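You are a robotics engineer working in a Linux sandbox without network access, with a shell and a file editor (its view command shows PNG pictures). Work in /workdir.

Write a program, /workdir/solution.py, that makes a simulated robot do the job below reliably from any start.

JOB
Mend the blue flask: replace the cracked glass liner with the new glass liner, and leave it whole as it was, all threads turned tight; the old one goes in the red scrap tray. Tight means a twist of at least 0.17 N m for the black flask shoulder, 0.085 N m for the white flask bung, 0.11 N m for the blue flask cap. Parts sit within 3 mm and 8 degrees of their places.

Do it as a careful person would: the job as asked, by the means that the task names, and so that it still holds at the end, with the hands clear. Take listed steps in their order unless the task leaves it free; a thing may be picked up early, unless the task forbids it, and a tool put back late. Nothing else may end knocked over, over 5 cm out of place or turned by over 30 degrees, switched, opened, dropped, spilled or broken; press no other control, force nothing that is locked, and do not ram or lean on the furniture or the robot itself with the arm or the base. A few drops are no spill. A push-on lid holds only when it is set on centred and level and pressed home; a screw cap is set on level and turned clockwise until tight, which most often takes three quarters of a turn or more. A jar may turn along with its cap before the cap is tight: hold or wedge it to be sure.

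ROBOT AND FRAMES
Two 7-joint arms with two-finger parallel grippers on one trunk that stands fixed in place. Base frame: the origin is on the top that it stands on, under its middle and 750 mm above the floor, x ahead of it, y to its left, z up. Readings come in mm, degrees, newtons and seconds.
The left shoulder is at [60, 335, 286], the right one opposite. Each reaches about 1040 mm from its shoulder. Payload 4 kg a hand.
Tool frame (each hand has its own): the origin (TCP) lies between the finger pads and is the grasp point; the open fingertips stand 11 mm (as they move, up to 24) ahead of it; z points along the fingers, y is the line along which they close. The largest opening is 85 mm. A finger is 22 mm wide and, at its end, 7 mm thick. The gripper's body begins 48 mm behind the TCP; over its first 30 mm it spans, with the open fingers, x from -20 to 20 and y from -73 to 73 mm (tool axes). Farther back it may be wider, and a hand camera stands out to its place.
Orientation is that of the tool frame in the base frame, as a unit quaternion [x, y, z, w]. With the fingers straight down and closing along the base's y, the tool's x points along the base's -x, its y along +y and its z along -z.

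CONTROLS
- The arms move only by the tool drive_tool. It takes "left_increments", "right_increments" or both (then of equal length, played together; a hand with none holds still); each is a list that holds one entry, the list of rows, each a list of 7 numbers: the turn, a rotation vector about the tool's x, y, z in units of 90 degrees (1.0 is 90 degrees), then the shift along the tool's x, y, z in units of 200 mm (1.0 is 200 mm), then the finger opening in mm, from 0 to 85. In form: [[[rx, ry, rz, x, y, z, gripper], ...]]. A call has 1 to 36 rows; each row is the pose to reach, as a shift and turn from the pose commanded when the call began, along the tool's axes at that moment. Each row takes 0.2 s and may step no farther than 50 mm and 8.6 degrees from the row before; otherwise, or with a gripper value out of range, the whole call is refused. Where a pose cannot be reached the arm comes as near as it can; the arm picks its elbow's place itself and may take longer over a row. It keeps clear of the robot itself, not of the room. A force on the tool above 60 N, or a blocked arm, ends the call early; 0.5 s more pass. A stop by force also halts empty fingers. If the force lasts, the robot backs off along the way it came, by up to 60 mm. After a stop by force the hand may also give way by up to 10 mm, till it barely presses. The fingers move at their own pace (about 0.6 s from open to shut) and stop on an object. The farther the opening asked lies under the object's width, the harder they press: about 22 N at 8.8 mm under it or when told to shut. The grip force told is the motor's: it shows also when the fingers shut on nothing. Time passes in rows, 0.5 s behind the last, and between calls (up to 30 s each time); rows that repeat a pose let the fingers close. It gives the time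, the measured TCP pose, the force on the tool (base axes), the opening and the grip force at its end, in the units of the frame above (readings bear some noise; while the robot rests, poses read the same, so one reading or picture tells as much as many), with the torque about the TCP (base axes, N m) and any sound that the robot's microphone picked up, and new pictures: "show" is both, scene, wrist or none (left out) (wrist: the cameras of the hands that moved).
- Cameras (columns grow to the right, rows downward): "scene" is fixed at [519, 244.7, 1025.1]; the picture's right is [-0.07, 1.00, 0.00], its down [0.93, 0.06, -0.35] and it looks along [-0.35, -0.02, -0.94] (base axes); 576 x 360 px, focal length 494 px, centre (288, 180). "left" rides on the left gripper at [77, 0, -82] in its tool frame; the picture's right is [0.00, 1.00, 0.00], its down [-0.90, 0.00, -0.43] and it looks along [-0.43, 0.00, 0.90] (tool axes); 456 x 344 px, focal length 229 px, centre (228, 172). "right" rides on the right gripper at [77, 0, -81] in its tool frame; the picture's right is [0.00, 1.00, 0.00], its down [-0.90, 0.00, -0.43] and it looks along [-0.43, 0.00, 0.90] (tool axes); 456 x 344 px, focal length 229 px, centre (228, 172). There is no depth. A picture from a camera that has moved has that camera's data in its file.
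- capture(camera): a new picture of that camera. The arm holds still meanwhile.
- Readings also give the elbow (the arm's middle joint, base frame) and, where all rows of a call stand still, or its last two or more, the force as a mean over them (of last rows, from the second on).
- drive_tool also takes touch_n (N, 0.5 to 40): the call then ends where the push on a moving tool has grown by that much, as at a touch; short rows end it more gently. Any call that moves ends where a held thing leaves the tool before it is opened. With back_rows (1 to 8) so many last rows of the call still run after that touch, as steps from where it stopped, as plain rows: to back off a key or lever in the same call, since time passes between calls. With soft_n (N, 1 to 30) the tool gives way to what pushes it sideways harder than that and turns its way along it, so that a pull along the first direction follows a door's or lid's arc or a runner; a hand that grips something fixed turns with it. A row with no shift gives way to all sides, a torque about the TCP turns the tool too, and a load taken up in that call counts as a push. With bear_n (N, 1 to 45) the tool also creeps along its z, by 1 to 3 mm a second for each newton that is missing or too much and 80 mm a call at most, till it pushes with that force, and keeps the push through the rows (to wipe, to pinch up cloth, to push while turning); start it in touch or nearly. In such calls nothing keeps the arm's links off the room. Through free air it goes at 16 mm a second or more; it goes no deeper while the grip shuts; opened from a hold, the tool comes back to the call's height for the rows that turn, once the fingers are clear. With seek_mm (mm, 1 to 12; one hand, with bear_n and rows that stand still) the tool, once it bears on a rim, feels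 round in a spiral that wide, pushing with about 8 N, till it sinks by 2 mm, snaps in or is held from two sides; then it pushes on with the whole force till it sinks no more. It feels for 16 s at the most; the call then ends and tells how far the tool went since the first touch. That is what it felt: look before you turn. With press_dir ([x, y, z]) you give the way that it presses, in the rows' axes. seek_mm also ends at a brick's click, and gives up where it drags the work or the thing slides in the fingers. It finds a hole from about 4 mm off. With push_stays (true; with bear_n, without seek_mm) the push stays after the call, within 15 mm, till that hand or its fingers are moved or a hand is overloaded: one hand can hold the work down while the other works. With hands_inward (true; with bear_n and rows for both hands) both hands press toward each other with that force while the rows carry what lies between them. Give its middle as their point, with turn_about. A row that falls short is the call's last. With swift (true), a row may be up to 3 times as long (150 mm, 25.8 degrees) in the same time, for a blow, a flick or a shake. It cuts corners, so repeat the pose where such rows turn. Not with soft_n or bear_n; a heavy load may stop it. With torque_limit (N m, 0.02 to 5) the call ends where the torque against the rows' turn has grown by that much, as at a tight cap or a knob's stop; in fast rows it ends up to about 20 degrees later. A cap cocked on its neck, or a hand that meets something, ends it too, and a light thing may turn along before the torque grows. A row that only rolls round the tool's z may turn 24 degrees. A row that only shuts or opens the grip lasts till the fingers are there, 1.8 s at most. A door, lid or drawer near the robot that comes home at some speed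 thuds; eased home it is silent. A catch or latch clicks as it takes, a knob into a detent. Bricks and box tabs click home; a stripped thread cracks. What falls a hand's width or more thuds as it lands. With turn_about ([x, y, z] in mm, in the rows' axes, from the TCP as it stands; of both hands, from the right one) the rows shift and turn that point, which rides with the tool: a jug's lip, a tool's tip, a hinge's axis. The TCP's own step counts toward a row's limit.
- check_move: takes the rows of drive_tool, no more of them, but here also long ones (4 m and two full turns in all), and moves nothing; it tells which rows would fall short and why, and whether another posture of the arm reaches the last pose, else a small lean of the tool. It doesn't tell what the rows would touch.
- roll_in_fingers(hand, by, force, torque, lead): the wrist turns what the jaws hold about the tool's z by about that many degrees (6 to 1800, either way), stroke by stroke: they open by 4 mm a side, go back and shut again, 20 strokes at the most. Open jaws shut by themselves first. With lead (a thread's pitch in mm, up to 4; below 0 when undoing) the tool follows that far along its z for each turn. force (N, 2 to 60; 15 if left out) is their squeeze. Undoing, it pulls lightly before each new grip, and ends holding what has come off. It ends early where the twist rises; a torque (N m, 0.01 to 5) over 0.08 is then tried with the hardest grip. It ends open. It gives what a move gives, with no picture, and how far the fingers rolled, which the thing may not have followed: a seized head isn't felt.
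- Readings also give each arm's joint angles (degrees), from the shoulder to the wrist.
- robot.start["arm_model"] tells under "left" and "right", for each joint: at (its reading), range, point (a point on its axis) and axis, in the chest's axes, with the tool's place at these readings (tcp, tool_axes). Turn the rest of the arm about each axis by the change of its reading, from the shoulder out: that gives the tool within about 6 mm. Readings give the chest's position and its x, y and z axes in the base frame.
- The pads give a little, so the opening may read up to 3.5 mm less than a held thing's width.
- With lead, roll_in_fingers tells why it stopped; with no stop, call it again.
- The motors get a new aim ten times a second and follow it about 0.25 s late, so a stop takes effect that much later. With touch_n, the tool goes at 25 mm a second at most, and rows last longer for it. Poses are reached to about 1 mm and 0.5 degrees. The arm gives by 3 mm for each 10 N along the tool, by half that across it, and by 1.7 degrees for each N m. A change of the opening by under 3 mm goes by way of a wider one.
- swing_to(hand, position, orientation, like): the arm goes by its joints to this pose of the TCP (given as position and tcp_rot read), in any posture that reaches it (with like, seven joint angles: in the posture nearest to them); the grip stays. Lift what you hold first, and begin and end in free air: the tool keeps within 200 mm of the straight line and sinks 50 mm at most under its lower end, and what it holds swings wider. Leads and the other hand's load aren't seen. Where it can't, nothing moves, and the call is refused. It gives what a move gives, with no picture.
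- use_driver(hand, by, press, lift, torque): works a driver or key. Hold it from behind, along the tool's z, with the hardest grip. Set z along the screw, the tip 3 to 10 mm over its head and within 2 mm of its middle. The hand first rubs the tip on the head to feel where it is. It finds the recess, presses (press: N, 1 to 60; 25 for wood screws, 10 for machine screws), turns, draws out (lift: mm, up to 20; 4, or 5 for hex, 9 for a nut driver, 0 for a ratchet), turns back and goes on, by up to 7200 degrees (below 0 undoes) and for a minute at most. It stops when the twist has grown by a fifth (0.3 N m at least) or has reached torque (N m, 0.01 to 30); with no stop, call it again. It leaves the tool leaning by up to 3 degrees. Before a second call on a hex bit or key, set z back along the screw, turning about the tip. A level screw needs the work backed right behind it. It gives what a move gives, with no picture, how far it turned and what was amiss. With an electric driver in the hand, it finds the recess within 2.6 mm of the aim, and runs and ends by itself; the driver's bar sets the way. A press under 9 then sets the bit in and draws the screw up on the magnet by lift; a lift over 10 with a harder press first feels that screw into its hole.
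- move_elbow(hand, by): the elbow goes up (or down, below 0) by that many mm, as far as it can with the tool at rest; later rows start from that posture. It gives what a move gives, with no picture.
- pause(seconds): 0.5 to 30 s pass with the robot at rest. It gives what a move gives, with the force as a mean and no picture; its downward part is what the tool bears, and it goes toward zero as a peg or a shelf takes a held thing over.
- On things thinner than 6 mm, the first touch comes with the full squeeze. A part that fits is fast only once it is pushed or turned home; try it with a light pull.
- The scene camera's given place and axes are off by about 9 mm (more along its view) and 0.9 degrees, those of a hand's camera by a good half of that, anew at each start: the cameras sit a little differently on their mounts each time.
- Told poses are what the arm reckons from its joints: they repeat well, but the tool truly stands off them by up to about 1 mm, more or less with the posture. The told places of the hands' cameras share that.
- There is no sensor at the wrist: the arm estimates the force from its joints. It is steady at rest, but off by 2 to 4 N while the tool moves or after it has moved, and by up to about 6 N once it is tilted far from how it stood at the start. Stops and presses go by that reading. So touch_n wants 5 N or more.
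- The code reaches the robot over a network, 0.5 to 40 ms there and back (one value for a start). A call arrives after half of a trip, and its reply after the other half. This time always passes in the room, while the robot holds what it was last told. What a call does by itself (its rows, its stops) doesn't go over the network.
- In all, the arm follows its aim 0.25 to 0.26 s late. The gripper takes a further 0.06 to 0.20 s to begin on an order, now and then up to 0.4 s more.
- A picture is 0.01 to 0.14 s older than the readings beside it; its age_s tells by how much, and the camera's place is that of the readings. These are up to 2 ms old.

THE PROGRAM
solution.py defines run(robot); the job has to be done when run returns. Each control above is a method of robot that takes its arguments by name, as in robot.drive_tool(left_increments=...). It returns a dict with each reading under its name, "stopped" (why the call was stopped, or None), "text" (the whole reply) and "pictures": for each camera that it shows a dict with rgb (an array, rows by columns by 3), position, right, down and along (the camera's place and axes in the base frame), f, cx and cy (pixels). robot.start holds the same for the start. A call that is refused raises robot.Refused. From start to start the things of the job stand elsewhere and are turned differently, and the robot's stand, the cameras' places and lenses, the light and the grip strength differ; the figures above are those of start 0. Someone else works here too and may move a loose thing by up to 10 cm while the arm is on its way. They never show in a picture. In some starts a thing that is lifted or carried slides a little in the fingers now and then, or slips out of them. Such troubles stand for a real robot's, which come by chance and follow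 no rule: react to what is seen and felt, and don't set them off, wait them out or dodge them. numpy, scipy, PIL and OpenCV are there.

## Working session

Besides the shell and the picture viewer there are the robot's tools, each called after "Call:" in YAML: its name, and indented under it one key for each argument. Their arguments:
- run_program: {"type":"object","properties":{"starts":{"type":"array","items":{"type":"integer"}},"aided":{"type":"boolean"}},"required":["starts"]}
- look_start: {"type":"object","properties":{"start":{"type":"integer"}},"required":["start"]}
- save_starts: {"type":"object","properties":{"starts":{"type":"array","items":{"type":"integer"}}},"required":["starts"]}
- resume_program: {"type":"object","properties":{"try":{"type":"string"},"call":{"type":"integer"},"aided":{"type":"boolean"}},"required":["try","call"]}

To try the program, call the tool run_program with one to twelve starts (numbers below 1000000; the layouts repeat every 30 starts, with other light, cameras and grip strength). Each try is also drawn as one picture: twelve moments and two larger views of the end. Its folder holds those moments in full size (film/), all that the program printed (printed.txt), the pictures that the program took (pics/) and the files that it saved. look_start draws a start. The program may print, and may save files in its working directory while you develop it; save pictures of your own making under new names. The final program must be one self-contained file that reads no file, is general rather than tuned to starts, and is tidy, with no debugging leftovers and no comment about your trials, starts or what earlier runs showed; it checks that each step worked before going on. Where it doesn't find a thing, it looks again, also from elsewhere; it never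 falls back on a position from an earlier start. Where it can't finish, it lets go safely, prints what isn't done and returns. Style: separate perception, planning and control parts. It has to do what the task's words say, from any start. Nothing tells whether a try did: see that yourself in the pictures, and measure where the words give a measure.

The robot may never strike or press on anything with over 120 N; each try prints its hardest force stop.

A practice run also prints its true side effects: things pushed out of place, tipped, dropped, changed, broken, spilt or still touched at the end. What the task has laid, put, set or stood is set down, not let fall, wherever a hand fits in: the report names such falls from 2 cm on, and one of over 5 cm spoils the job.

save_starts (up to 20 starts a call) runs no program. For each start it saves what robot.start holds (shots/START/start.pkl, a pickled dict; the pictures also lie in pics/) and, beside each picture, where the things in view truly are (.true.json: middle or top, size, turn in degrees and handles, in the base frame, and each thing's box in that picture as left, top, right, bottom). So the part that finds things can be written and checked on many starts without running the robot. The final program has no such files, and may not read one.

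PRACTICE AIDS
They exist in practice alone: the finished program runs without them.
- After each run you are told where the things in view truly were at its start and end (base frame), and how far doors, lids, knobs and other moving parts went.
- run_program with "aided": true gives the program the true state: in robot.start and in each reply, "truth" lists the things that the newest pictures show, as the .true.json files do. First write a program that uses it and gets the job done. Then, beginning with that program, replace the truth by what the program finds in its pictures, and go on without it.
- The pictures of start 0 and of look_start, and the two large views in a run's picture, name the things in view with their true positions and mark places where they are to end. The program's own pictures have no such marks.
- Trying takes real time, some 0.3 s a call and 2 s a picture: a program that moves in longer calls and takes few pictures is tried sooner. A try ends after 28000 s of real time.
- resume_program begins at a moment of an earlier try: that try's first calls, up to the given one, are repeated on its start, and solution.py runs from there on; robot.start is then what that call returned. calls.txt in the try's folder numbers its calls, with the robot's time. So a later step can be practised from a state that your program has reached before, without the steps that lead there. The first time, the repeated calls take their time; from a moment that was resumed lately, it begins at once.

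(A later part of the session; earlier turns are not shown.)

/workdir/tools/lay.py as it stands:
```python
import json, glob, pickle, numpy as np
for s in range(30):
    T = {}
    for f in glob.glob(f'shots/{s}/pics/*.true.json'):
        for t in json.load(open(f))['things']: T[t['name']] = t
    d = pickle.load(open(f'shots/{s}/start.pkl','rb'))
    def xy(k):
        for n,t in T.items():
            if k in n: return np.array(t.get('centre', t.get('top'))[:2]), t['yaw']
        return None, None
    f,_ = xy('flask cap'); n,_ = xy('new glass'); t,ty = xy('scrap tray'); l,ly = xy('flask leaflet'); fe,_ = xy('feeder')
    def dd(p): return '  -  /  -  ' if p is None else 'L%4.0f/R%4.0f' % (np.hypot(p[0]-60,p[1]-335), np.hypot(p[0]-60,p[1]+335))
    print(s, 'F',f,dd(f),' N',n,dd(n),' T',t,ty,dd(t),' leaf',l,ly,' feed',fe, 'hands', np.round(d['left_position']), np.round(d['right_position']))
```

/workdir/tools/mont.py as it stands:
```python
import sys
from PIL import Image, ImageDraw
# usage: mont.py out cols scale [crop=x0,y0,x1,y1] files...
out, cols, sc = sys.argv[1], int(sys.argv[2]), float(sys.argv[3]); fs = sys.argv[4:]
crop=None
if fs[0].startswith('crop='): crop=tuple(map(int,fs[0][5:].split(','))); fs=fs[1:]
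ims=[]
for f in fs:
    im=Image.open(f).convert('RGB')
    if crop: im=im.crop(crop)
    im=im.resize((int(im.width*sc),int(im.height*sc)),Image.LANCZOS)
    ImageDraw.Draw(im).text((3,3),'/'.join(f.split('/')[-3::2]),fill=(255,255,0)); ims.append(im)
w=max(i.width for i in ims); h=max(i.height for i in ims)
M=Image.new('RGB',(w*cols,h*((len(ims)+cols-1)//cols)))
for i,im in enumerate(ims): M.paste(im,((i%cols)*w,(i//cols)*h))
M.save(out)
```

```bash
cd /workdir && ls tools view runs && cat tools/base.py && cat shots/0/pics/000_scene.true.json | head -c 5000
```

```text
runs:
002_start1
004_start22
005_start22
006_start22
007_start22
008_start9
009_start9
010_start9
011_start9
012_start9
013_start9
014_start9
015_start9
016_start22
017_start22
018_start22
019_start22
020_start22
021_start22
022_start22
023_start22
024_start22
025_start22
026_start22
027_start22
028_start22
029_start22
030_start0
030_start1
030_start16
030_start20
031_start0
031_start20
032_start0
032_start20

tools:
base.py
cols.py
crops.py
e1.py
e2.py
e3.py
e4.py
e5.py
e6.py
e7.py
e8.py
kin.py
lay.py
log.py
mont.py
off.py
s1.py
s2.py
t_cal.py
t_flask.py
t_map.py
t_model.py
t_mouth.py
t_plan.py
tri.py

view:
a.png
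b.png
m0.png
m1.png
m2.png
import math, pickle
import numpy as np
from scipy.spatial.transform import Rotation as Rot
from PIL import Image
DOWN = np.diag([-1.0, 1.0, -1.0])
def rz(d): return Rot.from_euler('z', d, degrees=True).as_matrix()
def down(yaw=0, pitch=0):
    return rz(yaw) @ Rot.from_euler('y', -pitch, degrees=True).as_matrix() @ DOWN
SEEN = {}
QUIET = True
MUTE = {'move'}
class Arm:
    def __init__(s, robot, hand):
        s.robot, s.hand, s.r = robot, hand, robot.start
        s.grip = 0.0 if s.r[hand+'_grasp_force'] > 5 else min(85.0, s.r[hand+'_grip_width'])
    @property
    def p(s): return np.array(s.r[s.hand+'_position'], float)
    @property
    def R(s): return Rot.from_quat(s.r[s.hand+'_tcp_rot']).as_matrix()
    def log(s, tag):
        if QUIET and tag.split()[0] in MUTE and not s.r['stopped']: return
        r, h = s.r, s.hand
        yaw = math.degrees(math.atan2(-s.R[1,0], -s.R[0,0]))
        print(f"[{r['time']:.1f}] {tag} {h} p={r[h+'_position']} yaw={yaw:.1f} F={r[h+'_wrist_force']} T={r[h+'_wrist_torque']} w={r[h+'_grip_width']} g={r[h+'_grasp_force']} q7={r[h+'_joint angles'][6]} " + (f" STOP={r['stopped'][:90]}" if r['stopped'] else ''))
        keys = ('time','left_','right_','chest','pictures','stopped')
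        extra = [l for l in r['text'].splitlines() if not l.startswith(keys) and 'joints allow' not in l]
        if extra: print('    >>', ' | '.join(extra))
    def rows(s, p, R, step=40, turn=8, grip=None, hold=0):
        g = s.grip if grip is None else grip
        d = s.R.T @ (np.asarray(p, float) - s.p)
        w = Rot.from_matrix(s.R.T @ R).as_rotvec(degrees=True)
        n = max(1, math.ceil(np.linalg.norm(d)/step), math.ceil(np.linalg.norm(w)/turn))
        rows = [[*(w*k/n/90), *(d*k/n/200), g] for k in range(1, n+1)]
        return [[float(v) for v in r] for r in rows + [rows[-1]]*hold]
    def drive(s, rows, tag='drive', **kw):
        s.r = s.robot.drive_tool(**{s.hand+'_increments': [rows]}, **kw)
        s.grip = rows[-1][6]
        s.log(tag); return s.r
    def move(s, p, R=None, step=40, turn=8, grip=None, hold=0, **kw):
        R = s.R if R is None else R
        for _ in range(4):
            rows = s.rows(p, R, step, turn, grip, hold)
            s.drive(rows[:36], 'move', **kw)
            if len(rows) <= 36 or s.r['stopped']: break
        if not s.r['stopped'] and np.linalg.norm(s.p - p) > 4:
            s.log('SHORT'); raise SystemExit('short')
        return s.r
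    def setgrip(s, g, n=1):
        return s.drive([[0,0,0,0,0,0,float(g)]]*n, 'grip')
    def roll(s, **kw):
        s.r = s.robot.roll_in_fingers(hand=s.hand, **kw); s.log(f'roll {kw}')
        s.grip = 0.0 if s.r[s.hand+'_grasp_force'] > 5 else min(85.0, s.r[s.hand+'_grip_width'])
        return s.r
    def snap(s, name=None, cam=None):
        r = s.robot.capture(camera=cam or s.hand)
        if r.get('truth'):
            for t in r['truth']:
                key = str({k:v for k,v in t.items() if k!='box'})
                if SEEN.get(t['name']) != key and 'leaflet' not in t['name']:
                    SEEN[t['name']] = key; print('      ', ' '.join(str(v) for k,v in t.items() if k!='box'))
        return r['pictures'][cam or s.hand]
    def turn(s, deg, step=10, dz=0, grip=None, **kw):
        n = max(1, math.ceil(abs(deg)/step)); g = s.grip if grip is None else grip
        rows = [[0,0,deg*k/n/90,0,0,dz*k/n/200,float(g)] for k in range(1,n+1)]
        return s.drive(rows, f'turn {deg} {kw}', **kw)
    def bear(s, n, rows=3, **kw):
        return s.drive([[0,0,0,0,0,0,float(s.grip)]]*rows, f'bear {n}', bear_n=n, **kw)
    def pause(s, t=1.0):
        s.r = s.robot.pause(seconds=t); s.log('pause'); return s.r
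    def swing(s, p, R, like=None):
        kw = {} if like is None else {'like': [float(v) for v in like]}
        s.r = s.robot.swing_to(hand=s.hand, position=[float(v) for v in p], orientation=[float(v) for v in Rot.from_matrix(R).as_quat()], **kw)
        s.log('swing'); print('    q', s.r[s.hand+'_joint angles']); return s.r
def side(az, pitch):
    # tool pointing from azimuth az toward the axis, pitched down; camera on top
    return down(az+180, 90-pitch) @ rz(180)

def yaw_of(a): return math.degrees(math.atan2(-a.R[1,0], -a.R[0,0]))
def spin(a, p, yaw, step=20, **kw):
    # pure roll to an absolute yaw (no wrap), then settle on p
    d = yaw - yaw_of(a)
    if abs(d) > 1: a.turn(-d, step=step, **kw)
    a.move(p, down(yaw))
def tr(r, *keys):
    out = []
    for k in keys:
        for t in r.get('truth', []):
            if k in t['name'] and 'centre' in t: out.append(f"{k}:{[int(v) for v in t['centre']]} y{t['yaw']:.0f} t{t['tilt']}")
    return '  '.join(out)
def peek(a, *keys):
    print('      ', tr(a.robot.capture(camera=a.hand), *keys))
_drive = Arm.drive; CALLS = [0]
def _guarded(s, *a, **k):
    CALLS[0] += 1
    if CALLS[0] > 250: raise SystemExit('call budget')
    return _drive(s, *a, **k)
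Arm.drive = _guarded
def put(a, p, zlo, open_, R=None, n=5):
    a.move([p[0],p[1],p[2]+8], R, step=25); a.move([p[0],p[1],p[2]+8], R)
    a.move([p[0],p[1],zlo], R, step=2, touch_n=n); a.setgrip(open_)
{"time_s": 0.0, "things": [{"name": "new glass liner", "centre": [202.0, 464.0, 75.0], "size": [53.0, 53.0, 150.0], "yaw": -29.0, "tilt": 0, "foot_top_z": [0.0, 150.0], "box": [382, 182, 418, 223]}, {"name": "black flask shoulder", "centre": [175.0, 350.0, 146.0], "size": [64.0, 64.0, 52.0], "yaw": 90.0, "tilt": 0, "foot_top_z": [120.0, 173.0], "box": [331, 169, 364, 194]}, {"name": "blue flask cap", "centre": [175.0, 350.0, 171.0], "size": [60.0, 60.0, 48.0], "yaw": 90.0, "tilt": 0, "foot_top_z": [147.0, 195.0], "box": [333, 150, 368, 188]}, {"name": "scrap tray", "top": [153.0, 47.0, 4.0], "size": [194.0, 134.0], "yaw": 103.0}]}
```

View /workdir/start0/pics/000_scene.png

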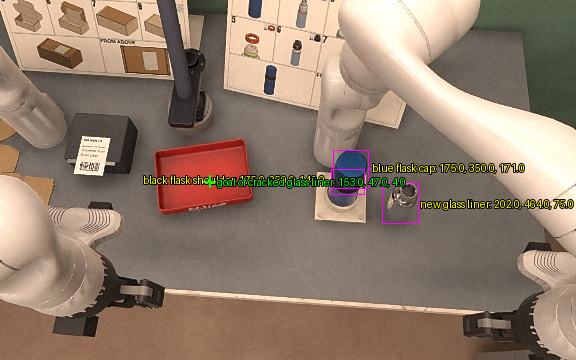

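```bash
cd /workdir && python tools/lay.py; cat tools/t_cal.py tools/t_map.py tools/t_plan.py
```

```text
0 F [175. 350.] L 116/R 695  N [202. 464.] L 192/R 812  T [153.  47.] 103.0 L 303/R 393  leaf None None  feed None hands [465. 546. 348.] [459.  24. 374.]
1 F [125.  50.] L 292/R 390  N [ 76. -71.] L 406/R 264  T [250. 355.] -124.0 L 191/R 716  leaf [391. -32.] -97.0  feed [196. 580.] hands [403. 487. 374.] [376.   1. 315.]
2 F [ 175. -100.] L 450/R 262  N [ 298. -289.] L 668/R 242  T [119. 154.] -95.0 L 190/R 493  leaf [ 468. -111.] -92.0  feed None hands [376.  -2. 440.] [ 351. -415.  444.]
3 F [ 175. -200.] L 547/R 177  N [ 282. -441.] L 807/R 246  T [225.  83.] -127.0 L 301/R 449  leaf [ 477. -283.] -92.0  feed None hands [369. -74. 336.] [ 462. -500.  364.]
4 F [175. 350.] L 116/R 695  N [237. 519.] L 255/R 872  T [257.  94.] 79.0 L 311/R 472  leaf None None  feed None hands [377. 501. 393.] [374.  42. 338.]
5 F [ 175. -200.] L 547/R 177  N [ 279. -484.] L 848/R 265  T None None   -  /  -    leaf [478. -88.] -104.0  feed None hands [376.  -5. 445.] [ 326. -499.  420.]
6 F [125.  50.] L 292/R 390  N [  60. -207.] L 542/R 128  T [239. 333.] -98.0 L 179/R 692  leaf [471.  49.] -91.0  feed [196. 580.] hands [436. 451. 381.] [376.  24. 339.]
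7 F [ 175. -100.] L 450/R 262  N [ 313. -210.] L 601/R 282  T [233. 151.] -62.0 L 253/R 516  leaf [513.   5.] -92.0  feed None hands [460.  17. 362.] [ 426. -460.  404.]
8 F [175. 650.] L 335/R 992  N [ 58. 685.] L 350/R1020  T [270. 355.] 115.0 L 211/R 721  leaf [-104.  533.] 89.0  feed [104. 120.] hands [ 62. 677. 441.] [374.  42. 315.]
9 F [175. -50.] L 402/R 307  N [113. 182.] L 162/R 520  T [ 256. -294.] 93.0 L 659/R 200  leaf None None  feed None hands [456.  65. 387.] [ 373. -270.  374.]
10 F [ 175. -100.] L 450/R 262  N [ 280. -276.] L 649/R 228  T [273. 212.] -93.0 L 246/R 587  leaf [ 500. -170.] -90.0  feed None hands [459.  22. 386.] [ 401. -368.  353.]
11 F [ 175. -100.] L 450/R 262  N [ 268. -238.] L 610/R 230  T [191. 103.] -126.0 L 266/R 457  leaf [ 463. -118.] -101.0  feed None hands [375. -31. 445.] [ 426. -461.  385.]
12 F [175.  50.] L 307/R 402  N [183. -84.] L 437/R 280  T [216. 249.] -87.0 L 178/R 604  leaf [473. 161.] -84.0  feed [246. 580.] hands [450. 436. 383.] [371. -54. 422.]
13 F [175. -50.] L 402/R 307  N [273. -43.] L 434/R 361  T [249. 138.] -115.0 L 273/R 509  leaf [485.  18.] -95.0  feed None hands [351. 136. 392.] [ 408. -214.  368.]
14 F [ 175. -100.] L 450/R 262  N [  98. -224.] L 560/R 117  T [174. 122.] -125.0 L 242/R 471  leaf [426. -77.] -94.0  feed None hands [376.   5. 446.] [ 436. -451.  406.]
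15 F [ 175. -100.] L 450/R 262  N [ 259. -111.] L 488/R 300  T [145. 129.] -94.0 L 223/R 472  leaf [435.  21.] -82.0  feed None hands [376. -16. 445.] [ 410. -474.  358.]
16 F [ 175. -200.] L 547/R 177  N [ 169. -334.] L 678/R 109  T None None   -  /  -    leaf [ 458. -183.] -107.0  feed None hands [374. -44. 444.] [ 424. -462.  360.]
17 F [175. 350.] L 116/R 695  N [308. 428.] L 265/R 802  T [227. 129.] 59.0 L 265/R 493  leaf None None  feed [ 104. -180.] hands [390. 430. 365.] [375.  29. 315.]
18 F [175. 650.] L 335/R 992  N [ 60. 584.] L 249/R 919  T [219. 431.] 96.0 L 186/R 782  leaf [-107.  697.] 83.0  feed None hands [ 62. 676. 393.] [369.  74. 406.]
19 F [ 175. -200.] L 547/R 177  N [ 146. -118.] L 461/R 233  T [178.  60.] -114.0 L 299/R 412  leaf [ 442. -258.] -82.0  feed None hands [376. -17. 445.] [ 295. -456.  436.]
20 F [ 175. -300.] L 645/R 120  N [  56. -545.] L 880/R 210  T [ 174. -104.] -87.0 L 454/R 258  leaf [ 451. -307.] -91.0  feed None hands [459. -23. 406.] [ 406. -530.  389.]
21 F [ 175. -200.] L 547/R 177  N [ 293. -365.] L 738/R 235  T [166. 108.] -92.0 L 251/R 456  leaf [ 508. -164.] -87.0  feed None hands [373. -51. 445.] [ 430. -466.  380.]
22 F [ 175. -100.] L 450/R 262  N [ 223. -239.] L 597/R 189  T [215. 142.] -63.0 L 248/R 502  leaf [ 481. -115.] -81.0  feed None hands [376.  -8. 445.] [ 405. -362.  345.]
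23 F [ 175. -200.] L 547/R 177  N [ 298. -244.] L 626/R 255  T [171. 117.] -117.0 L 245/R 465  leaf [ 511. -174.] -92.0  feed None hands [459. -27. 374.] [ 344. -502.  437.]
24 F [175. 350.] L 116/R 695  N [238. 526.] L 261/R 879  T [180.  58.] 65.0 L 302/R 411  leaf None None  feed None hands [346. 523. 361.] [456.  55. 372.]
25 F [ 175. -200.] L 547/R 177  N [ 205. -431.] L 780/R 174  T [204. 118.] -75.0 L 260/R 475  leaf [ 450. -281.] -110.0  feed None hands [374. -39. 444.] [ 328. -504.  384.]
26 F [175. 650.] L 335/R 992  N [ 94. 620.] L 287/R 956  T [223. 370.] 74.0 L 167/R 724  leaf [-59. 731.] 92.0  feed [104. 120.] hands [ 62. 677. 403.] [372.  57. 391.]
27 F [ 175. -100.] L 450/R 262  N [ 316. -321.] L 704/R 256  T [159. 146.] -88.0 L 213/R 491  leaf [ 517. -116.] -89.0  feed None hands [460. -12. 382.] [ 372. -504.  402.]
28 F [175.   0.] L 354/R 354  N [ 227. -150.] L 513/R 249  T [182. 181.] -95.0 L 196/R 530  leaf [484. -61.] -99.0  feed None hands [353. 129. 408.] [ 361. -106.  374.]
29 F [175.   0.] L 354/R 354  N [ 232. -264.] L 623/R 186  T [209. 212.] -87.0 L 193/R 567  leaf [475.  27.] -83.0  feed None hands [360. 110. 382.] [ 408. -212.  340.]
import sys,time; sys.path.insert(0,'/workdir/tools')
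from off import *
bad=0
for s in range(0):
    xy=spot_flask([load(f'/workdir/shots/{s}/pics/000_scene.png')])
    print(s, None if xy is None else (xy-txy(s,'flask cap')).round(), end='; ')
print()
for run in sorted(glob.glob('/workdir/runs/030_*')):
    s=int(run.split('start')[1]); F=txy(s,'flask cap')
    for side in ('left','right'):
        lens=Lens(); vs=[load(f,lens) for f in sorted(glob.glob(f'{run}/pics/*_{side}.png')) if '000_' not in f]
        if not vs: continue
        t=time.time()
        P=grid(F+[30,-20],100,4.); xy,l=peak(P,sum(drum_likeness(v,CAP,P) for v in vs[:3]))
        xy3,sh3=fit_outline(vs[:3],CAP,xy,True); e3=lens.error.copy()
        xy6,sh=fit_outline(vs,CAP,xy3,True)
        print(s,side,len(vs),'coarse',(xy-F).round(1),round(l,2),'3:',(xy3-F).round(2),round(sh3,2),e3.round(2),'6:',(xy6-F).round(2),round(sh,2),lens.error.round(2),round(time.time()-t,1))
        print('    single:',[ (fit_outline([v],CAP,xy6)[0]-xy6).round(1).tolist() for v in vs])
        if s==1 and side=='left':
            ims=[]
            for v in vs:
                p,n,px=edges(v,CAP,xy6,3.); im=overlay(v,v.project(outline(v,CAP,xy6)[0]+at(xy6,0)),5,(255,0,0)); im=overlay(v,px,5,im=im)
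                c=(v.project(at(xy6,175))*5).astype(int); ims.append(im.crop((c[0]-320,c[1]-380,c[0]+320,c[1]+380)))
            montage(ims,3,'/workdir/view/a.png')
import sys,time; sys.path.insert(0,'/workdir/tools')
from off import *
np.set_printoptions(suppress=True,linewidth=200)
ims=[]
for run in sorted(glob.glob(sys.argv[1])):
    s=int(run.split('start')[1]); F=txy(s,'flask cap'); N=txy(s,'new glass'); T=txy(s,'scrap'); V=[]
    for side in ('left','right'):
        lens=Lens(); vs=[load(f,lens) for f in sorted(glob.glob(f'{run}/pics/*_{side}.png')) if '000_' not in f][:6]
        if not vs: continue
        xy,sh=fit_outline(vs,CAP,F,True); V+=vs
    caps=MAST+[((60,y,0),(60,y,300),50) for y in (330,-330)]; C=clutter_of(V,caps)
    t=time.time()
    n=spot_liner(V,(200,F[1]),(250,450),[Post(np.array([-45.,0]),60,0),Post(F,32,0)],C); t1=time.time()
    tr=spot_tray(V,(200,F[1]),(250,500)); t2=time.time()
    print(s,N,n,T,tr,len(C),round(t1-t,1),round(t2-t1,1),round(time.time()-t2,1))
    im=Image.new('RGB',(1440//2,660//2),(255,255,255)); d=ImageDraw.Draw(im)
    def P(p): return ((p[1]-F[1]+720)/2,(p[0]+100)/2)
    for c in C:
        u,v=P(c); g=int(220-c[3]*.75); d.rectangle((u-3,v-3,u+3,v+3),fill=(g,g,255 if c[3]<50 else g))
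    for p,col in ((F,'blue'),(N,'green'),(tr,'red'),((60,330),'orange'),((60,-330),'orange'),((0,0),'orange')):
        if p is not None: u,v=P(p); d.ellipse((u-10,v-10,u+10,v+10),outline=col,width=2)
    d.text((3,3),str(s),fill='yellow'); ims.append(im)
    ims.append(Image.fromarray(np.uint8(np.hstack([v.rgb*(0.4+0.6*bare_bench(v,caps)[...,None])+[0,60,0]*bare_bench(v,caps)[...,None] for v in V[1:5:2]]).clip(0,255))))
montage(ims,2,'/workdir/view/a.png')
import sys,time; sys.path.insert(0,'/workdir/tools')
from off import *
for s in range(30):
    P=Planner(pickle.load(open(f'/workdir/shots/{s}/start.pkl','rb')))
    F,N,T=txy(s,'flask cap'),txy(s,'new glass'),txy(s,'scrap')
    if T is None: T=np.array([178.,88])
    P.things['flask']=flask_posts(F); P.things['new']=liner_posts(N)
    t=time.time()
    st=Stand(F,(156.,180.),80.,('flask',)); side=P.turner(st); b=P.arms[side].bearing(F)
    w=np.array(P.stroke(side,st,400))-b; k=np.array(P.stroke(side,st))-b
    fl=Stand(F,(167.,240.,330.),56.,('flask',))
    old=P.carrier(P.sides_by_distance(F),fl,Stand(T,(155.,330.),56.))
    new=P.carrier(P.sides_by_distance(F),fl,Stand(N,(151.,330.),56.,('new',)))
    vp={x:[len(P.viewpoints(x,F,z)) for z in (330,235,220)] for x in P.arms}
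    print(s,F,side,w.round(),k.round(),'old',old,'new',new,round(P.best_yaw(new[0],Stand(N,(151.,330.),56.,('new',)),new[1])[0],1) if new else None,vp,round(time.time()-t,1))
```

```bash
cd /workdir && for f in e3 e4 e5 e6 e7 e8 s1; do echo "#### $f"; cat tools/$f.py; done
```

```text
#### e3
MUTE |= {'grip'}
def run(robot):
    a = Arm(robot, 'right'); b = Arm(robot, 'left')
    F = np.array([175,-99.7,0.]); R = down(-30)
    b.move([340,200,450], down(0)); b.move([300,560,420], down(30))
    a.setgrip(46); a.move(F+[0,0,165], R, step=20)
    z0 = 159.0
    def up(d):
        a.r = robot.drive_tool(right_increments=[[[0,0,0,0,0,-d/200,float(a.grip)]]], show='wrist')
        print(f"   z={a.p[2]:.1f} w={a.r['right_grip_width']} g={a.r['right_grasp_force']} {'LEFT' if a.r['stopped'] else ''}", tr(a.r,'green','cracked'))
    for g in (37.2, 36.4, 35.5):
        print('trial', g)
        a.setgrip(46); a.move(F+[0,0,z0], R, step=20); a.move(F+[0,0,z0], R)
        a.setgrip(g); up(20)
        for k in range(8): up(2)
        up(6)
        if [t for t in a.r['truth'] if 'green' in t['name']][0]['centre'][2] > 174: break
#### e4
MUTE |= {'grip', 'drive'}
def run(robot):
    a = Arm(robot, 'right'); b = Arm(robot, 'left')
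    F = np.array([175,-99.7,0.]); R = down(-30)
    b.move([340,200,450], down(0)); b.move([300,560,420], down(30))
    a.setgrip(46); a.move(F+[0,0,165], R, step=20)
    z0 = 159.5
    def go(rows, tag='', **kw):
        a.r = robot.drive_tool(right_increments=[[[float(v) for v in r] for r in rows]], show='wrist', **kw); a.grip = rows[-1][6]
        print(f"   {tag} p={a.p} w={a.r['right_grip_width']} g={a.r['right_grasp_force']} {a.r['stopped'][:60] if a.r['stopped'] else ''}", tr(a.r,'green','cracked'))
    def up(d, g): return [0,0,0,0,0,-d/200,g]
    def green(): 
        t = [t for t in a.r['truth'] if 'green' in t['name']]
        return t[0]['centre'] if t else None
    def begin(g):
        a.setgrip(46); a.move(F+[0,0,z0+10], R, step=20); a.move(F+[0,0,z0], R); a.move(F+[0,0,z0], R); a.setgrip(g)
    def t1():
        begin(37.2); go([up(100,37.2), up(100,30), up(100,30)], swift=True)
    def t2():
        begin(33); go([up(120,33), up(120,33)], swift=True)
    def t3():
        begin(28); go([up(8*k,28) for k in range(1,5)]); go([up(0,37.5), up(0,37.5), up(0,30), up(0,30)]); go([up(10,30)])
    def t4():
        begin(34); go([up(10,34), up(19,34)])
        go([[6/90,0,0,0,0,0,34],[12/90,0,0,0,0,0,34]], 'tilt', turn_about=[0,0,16.])
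        d = a.R.T @ np.array([0,0,1.])
        for k in range(5): go([[0,0,0,*(d*3/200),34]])
        go([[0,0,0,*(d*10/200),34]])
    def t5():
        begin(33); go([up(8*k,33) for k in range(1,5)]); go([up(0,33)]*5); go([up(0,33)]*5); go([up(3,33)]); go([up(10,33)])
    for t in (t5, t3, t4, t2):
        print(t.__name__); t()
        go([up(0,a.grip)]*3, 'hold')
        g = green()
        if g and g[2] > 172:
            print('  OFF; put back')
            off = a.p - np.array(g); a.move(a.p+[0,0,5], R); go([up(0,a.grip)])
            g = green(); off = a.p - np.array(g)
            a.move(F+[0,0,171.5]+off, R, step=10); go([up(0,a.grip)], 'over')
            go([up(0,46)], 'open'); go([up(0,46)], 'open'); g = green()
        if not g or g[2] > 146: print('not restored'); return
        a.setgrip(46); a.move(F+[0,0,190], R)
#### e5
MUTE |= {'grip', 'drive'}
def run(robot):
    a = Arm(robot, 'right'); b = Arm(robot, 'left')
    F = np.array([175,-99.7,0.]); R = down(-30)
    b.move([340,200,450], down(0)); b.move([300,560,420], down(30))
    a.setgrip(46); a.move(F+[0,0,165], R, step=20)
    z0 = 159.5; dep = z0-143.5
    def go(rows, tag='', **kw):
        a.r = robot.drive_tool(right_increments=[[[float(v) for v in r] for r in rows]], show='wrist', **kw); a.grip = rows[-1][6]
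        ring = a.p + a.R[:,2]*dep
        print(f"   {tag} ring@={ring.round(1)} w={a.r['right_grip_width']} g={a.r['right_grasp_force']} {a.r['stopped'][:60] if a.r['stopped'] else ''}", tr(a.r,'green','cracked'))
    def up(d, g): return [0,0,0,0,0,-d/200,g]
    def green(): 
        t = [t for t in a.r['truth'] if 'green' in t['name']]
        return t[0]['centre'] if t else None
    def begin(g):
        a.setgrip(46); a.move(F+[0,0,z0+10], R, step=20); a.move(F+[0,0,z0], R); a.move(F+[0,0,z0], R); a.setgrip(g)
    def pose(zc, th, s):
        Rt = R @ Rot.from_euler('x', th, degrees=True).as_matrix()
        low = -Rt[:,2].copy(); low[2] = 0; low /= max(1e-6, np.linalg.norm(low))
        c = F + [0,0,zc] + low*s
        return c - Rt[:,2]*dep, Rt
    def path(pts, g, tag=''):
        rows = []
        for zc, th, s in pts:
            p, Rt = pose(zc, th, s)
            rows.append([*(Rot.from_matrix(a.R.T@Rt).as_rotvec(degrees=True)/90), *(a.R.T@(p-a.p)/200), g])
        go(rows, tag+str(pts[-1]))
    def peel(g):
        begin(g)
        path([(150,0,0),(156,5,0),(160,11,0.3),(163,16,1),(165,20,2)], g)
        for pt in [(167,22,4),(169,22,6),(171,22,8),(174,22,10),(180,22,12)]: path([pt], g)
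        path([(185,15,10),(190,8,5),(190,0,0)], g)
    for g in (34, 30, 36):
        print('peel', g); peel(g)
        go([up(0,a.grip)]*10, 'hold')
        c = green()
        if c and c[2] > 172:
            print('  OFF')
            P = np.array([240,-60,0.]); a.move(P+[0,0,190], R); go([up(0,a.grip)], 'carried')
            a.move(P+[0,0,35], R); a.move(P+[0,0,18], R, step=2, touch_n=5); go([up(0,a.grip)], 'low'); print(a.p)
            zt = a.p[2]
            go([up(0,46)], 'open'); go([up(-0,46)], 'open')
            c = green(); 
            a.move([c[0],c[1],zt+0.7], R); go([up(0,37)], 'regrip'); go([up(10,37)], 'lift'); go([up(40,37)], 'lift')
            a.move([c[0],c[1],200], R); a.move(F+[0,0,200], R); go([up(0,a.grip)], 'over')
            c = green(); print(a.p, c)
            for z in (192,189,187,185,180,170,162): 
                a.move(F+[0,0,z], R); go([up(0,a.grip)], f'z{z}')
            go([up(0,46)], 'open'); go([up(0,46)], 'open'); c = green()
        if not c or c[2] > 146: print('not restored'); return
        a.setgrip(46); a.move(F+[0,0,190], R)
#### e6
MUTE |= {'grip', 'drive', 'pause'}
def run(robot):
    a = Arm(robot, 'right'); b = Arm(robot, 'left')
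    F = np.array([175,-99.7,0.]); R = down(-30)
    b.move([340,200,450], down(0)); b.move([300,560,420], down(30))
    a.setgrip(46); a.move(F+[0,0,165], R, step=20)
    z0 = 159.5
    def go(z, g, tag='', n=1, hold=0, pic=False, **kw):
        d = a.R.T @ (F+[0,0,z]-a.p)/200
        rows = [[0,0,0,*(d*min(k,n)/n),g] for k in range(1,n+hold+1)]
        a.r = robot.drive_tool(right_increments=[[[float(v) for v in r] for r in rows]], show='wrist' if pic else 'none', **kw); a.grip = g
        print(f"   {tag} z={a.p[2]} w={a.r['right_grip_width']} g={a.r['right_grasp_force']} {a.r['stopped'][:60] if a.r['stopped'] else ''}", tr(a.r,'green','cracked') if pic else '')
    def green(): 
        t = [t for t in a.r['truth'] if 'green' in t['name']]
        return t[0]['centre'] if t else None
    def begin(g):
        a.setgrip(46); a.move(F+[0,0,z0+10], R, step=20); a.move(F+[0,0,z0], R); a.move(F+[0,0,z0], R); a.setgrip(g)
    for g, h in ((34.5, 0), (34.5, 22), (33.5, 12), (35.0, 28)):
        print('trial', g, h); begin(g)
        go(178, g, n=2); go(188, g, n=1, hold=2, pic=True)
        z = 188
        for k in range(6):
            if a.r['right_grip_width'] < g+0.9: break
            z += 1; go(z, g, hold=3, pic=True)
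        go(z, g, 'still'); go(z, h, 'squeeze', hold=3, pic=True)
        go(192, h, 'up', n=1, pic=True)
        c = green()
        if c and c[2] > 172:
            print('  OFF')
            go(193, h, 'up', n=1, hold=14, pic=True)
            c = green()
            if c[2] < 165: print('lost'); return
            go(a.p[2]-c[2]+170.5, h, 'back', n=2, pic=True)
            go(a.p[2], 38, 'open38', hold=2, pic=True); go(a.p[2]-6, 38, 'down', n=3, pic=True); go(165, 38, 'down', n=3, pic=True)
        go(a.p[2], 46, 'open', hold=2, pic=True); c = green()
        if not c or c[2] > 146: print('not restored'); return
#### e7
MUTE |= {'grip', 'drive', 'pause'}
def run(robot):
    a = Arm(robot, 'right'); b = Arm(robot, 'left')
    F = np.array([175,-99.7,0.]); R = down(-30)
    b.move([340,200,450], down(0)); b.move([300,560,420], down(30))
    a.setgrip(46); a.move(F+[0,0,165], R, step=20)
    z0 = 159.5
    def go(P, z, g, tag='', n=1, hold=0, pic=False, keys=('green','liner'), **kw):
        d = a.R.T @ (np.array([P[0],P[1],z])-a.p)/200
        rows = [[0,0,0,*(d*min(k,n)/n),g] for k in range(1,n+hold+1)]
        a.r = robot.drive_tool(right_increments=[[[float(v) for v in r] for r in rows]], show='wrist' if pic else 'none', **kw); a.grip = g
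        print(f"   {tag} p={a.p} w={a.r['right_grip_width']} g={a.r['right_grasp_force']} F={a.r['right_wrist_force']} {a.r['stopped'][:60] if a.r['stopped'] else ''}", tr(a.r,*keys) if pic else '')
    def at(P, z, step=40): a.move([P[0],P[1],z], R, step=step)
    a.move(F+[0,0,z0], R); a.move(F+[0,0,z0], R); a.setgrip(34.5)
    go(F, 178, 34.5, n=2); go(F, 191, 34.5, n=1, hold=1)
    go(F, 191, 0, 'shut', hold=3); go(F, 191, 0, 'shut', hold=1, pic=True)
    go(F, 215, 0, 'up', n=2, hold=10, pic=True)
    G = [290,-65]; at(G, 215); at(G, 35); go(G, 20, 0, 'touch', n=8, touch_n=5, pic=True); zg = a.p[2]
    go(G, zg, 46, 'open', hold=2, pic=True); at(G, 215)
    at(F, 215); at(F, 167); go(F, 167, 0, 'liner', hold=3); go(F, 305, 0, 'lift', n=8, pic=True)
    T = [215,142]; at(T, 305); at(T, 165); go(T, 148, 0, 'touch', n=8, touch_n=5, pic=True)
    go(T, a.p[2], 60, 'open', hold=2); go(T, 260, 60, 'up', n=4, pic=True)
    N = [223,-239]; at(N, 260); at(N, 151); go(N, 151, 0, 'new', hold=3, pic=True); go(N, 305, 0, 'lift', n=8, pic=True)
    at(F, 305); at(F, 292); go(F, 270, 0, 'enter', n=8, touch_n=6, pic=True, keys=('case','new'))
    if a.r['stopped']: return
    go(F, 160, 0, 'down', n=24, touch_n=6, pic=True, keys=('case','new'))
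    go(F, a.p[2], 50, 'open', hold=2); go(F, 215, 50, 'up', n=2, pic=True, keys=('case','new'))
    at(G, 215); at(G, 35); go(G, 25, 50, 'at green', n=2); go(G, 25, 0, 'shut', hold=3, pic=True)
    at(G, 215); at(F, 215); at(F, 196); go(F, 191.5, 0, 'over', n=2, pic=True)
    go(F, 191.5, 37.5, 'open', hold=2, pic=True); go(F, 162, 37.5, 'down', n=8, touch_n=6, pic=True)
    go(F, a.p[2], 50, 'open', hold=2); go(F, 215, 50, 'up', n=2, pic=True)
    Y = [300,-130]; K = ('green','yellow','orange')
    at(Y, 215); at(Y, 35); go(Y, 24, 50, n=2); go(Y, 24, 0, 'yellow', hold=3, pic=True, keys=K)
    at(Y, 215); at(F, 215); at(F, 196); go(F, 160, 0, 'on', n=14, touch_n=6, pic=True, keys=K)
    go(F, a.p[2], 50, 'open', hold=2); go(F, 240, 80, 'up', n=3, pic=True, keys=K)
#### e8
MUTE |= {'grip', 'pause'}
def run(robot):
    a = Arm(robot, 'right')
    F = np.array([175,-99.7,0.]); R = down(-10); K = ('cap','shoulder','case')
    def at(P, z, step=40): a.move([P[0],P[1],z], R, step=step)
    U = [291,17]
    a.setgrip(80); at(F, 240); at(U, 240); at(U, 49); at(U, 49); a.setgrip(0); at(U, 235); at(F, 235); at(F, 200); at(F, 200)
    peek(a, *K)
    a.move([F[0],F[1],165], R, step=4, touch_n=8); a.log('touch'); peek(a, *K)
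    for k in range(7):
        n = 8 if k < 2 else 40
        if k == 2: a.bear(40)
        a.turn(150, step=15, bear_n=n, torque_limit=0.28); st = a.r['stopped']; peek(a, *K)
        a.setgrip(76); spin(a, [F[0],F[1],max(169, a.p[2])], -10); a.setgrip(0)
        if k >= 2: a.bear(40)
        if st and k > 3: break
    a.setgrip(80); at(F, 240); peek(a, *K)
#### s1
_call = Link.call
def logged(self, name, **kw):
    r = _call(self, name, **kw)
    if name == 'check_move': print('   CHECK', r['text'][:900]); return r
    if name != 'capture':
        side = kw.get('hand') or ('left' if 'left_increments' in kw else 'right')
        n = len(kw.get(side+'_increments',[[]])[0])
        print(f"[{r['time']:.1f}] {name[:5]} {side} n={n} p={r[side+'_position']} q={[round(v) for v in r[side+'_joint angles']]} w={r[side+'_grip_width']} {r['stopped'][:70] if r['stopped'] else ''}")
    return r
Link.call = logged
def viewpoints(planner, side, xy, z, count):
    arm = planner.arms[side]; best = None
    inward = (arm.foot-xy)/distance(arm.foot, xy)
    for back in (0, 30, 60, 90, 120):
        spot = xy + back*inward
        if back and distance(spot, arm.foot) < 250: break
        w = planner.yaw_window(side, spot, (z,), WIDE)
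        if w and (best is None or w[1]-w[0] > best[1][1]-best[1][0]+20): best = spot, w
    if best is None: return []
    return [Pose(at(best[0], z), yaw) for yaw in np.linspace(*best[1], count)]
def run(robot):
    link = Link(robot); planner = Planner(robot.start)
    hands = {s: Hand(link, planner, s) for s in planner.arms}
    xy, sc = spot_flask([View(robot.start['pictures']['scene'])])
    planner.things['flask'] = [Post(xy, 32, 195)]
    first = max(hands, key=lambda s: hands[s].arm.outward*hands[s].point[1])
    order = [first] + [s for s in hands if s != first]
    for s in order: hands[s].rest()
    link.call('capture', camera='scene')
    for s in sorted(hands, key=lambda s: distance(hands[s].arm.foot, xy)):
        h = hands[s]
        poses = viewpoints(planner, s, xy, 330, 3)
        print(s, 'high', poses)
        if not poses: continue
        views = []
        for p in poses: h.travel(p, 330); views.append(h.look())
        xy, sc = spot_flask(views); print('flask', xy, sc)
        planner.things['flask'] = [Post(xy, 32, 195)]
        poses = viewpoints(planner, s, xy, 230, 3)[::-1]
        for p in poses: h.travel(p, 230); views.append(h.look())
        w = planner.yaw_window(s, xy, (165,), 76, ('flask',))
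        if w and w[1]-w[0] < 200:
            b = h.arm.bearing(xy); print('window', w[0]-b, w[1]-b)
            h.travel(Pose(at(xy, 215), (w[0]+w[1])/2), 230, ('flask',)); link.call('capture', camera='scene')
            h.opening = 76
            for sg in (1,-1):
                link.call('check_move', **{s+'_increments': [h.rows([(at(xy,165), attitude((w[0]+w[1])/2+sg*10*k)) for k in range(16)])]})
            h.opening = 85
        h.rest()
```

```bash
cd /workdir && ls runs/016_start22/pics runs/017_start22/pics runs/028_start22/pics | grep png | tr '\n' ' '; python tools/mont.py view/a.png 4 1 $(ls runs/016_start22/pics/*_right.png | tail -8) $(ls runs/028_start22/pics/*_right.png | tail -8)
```

```text
000_left.png 000_right.png 000_scene.png 011_right.png 014_right.png 016_right.png 018_right.png 020_right.png 029_right.png 037_right.png 044_right.png 052_right.png 059_right.png 062_right.png 064_right.png 073_right.png 080_right.png 082_right.png 084_right.png 090_right.png 093_right.png 095_right.png 101_right.png 103_right.png 108_right.png 109_right.png 113_right.png 114_right.png 120_right.png 124_right.png 126_right.png 130_right.png 131_right.png 135_right.png 136_right.png 139_right.png 143_right.png 148_right.png 149_right.png 150_right.png 152_right.png 157_right.png 161_right.png 164_right.png 
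```

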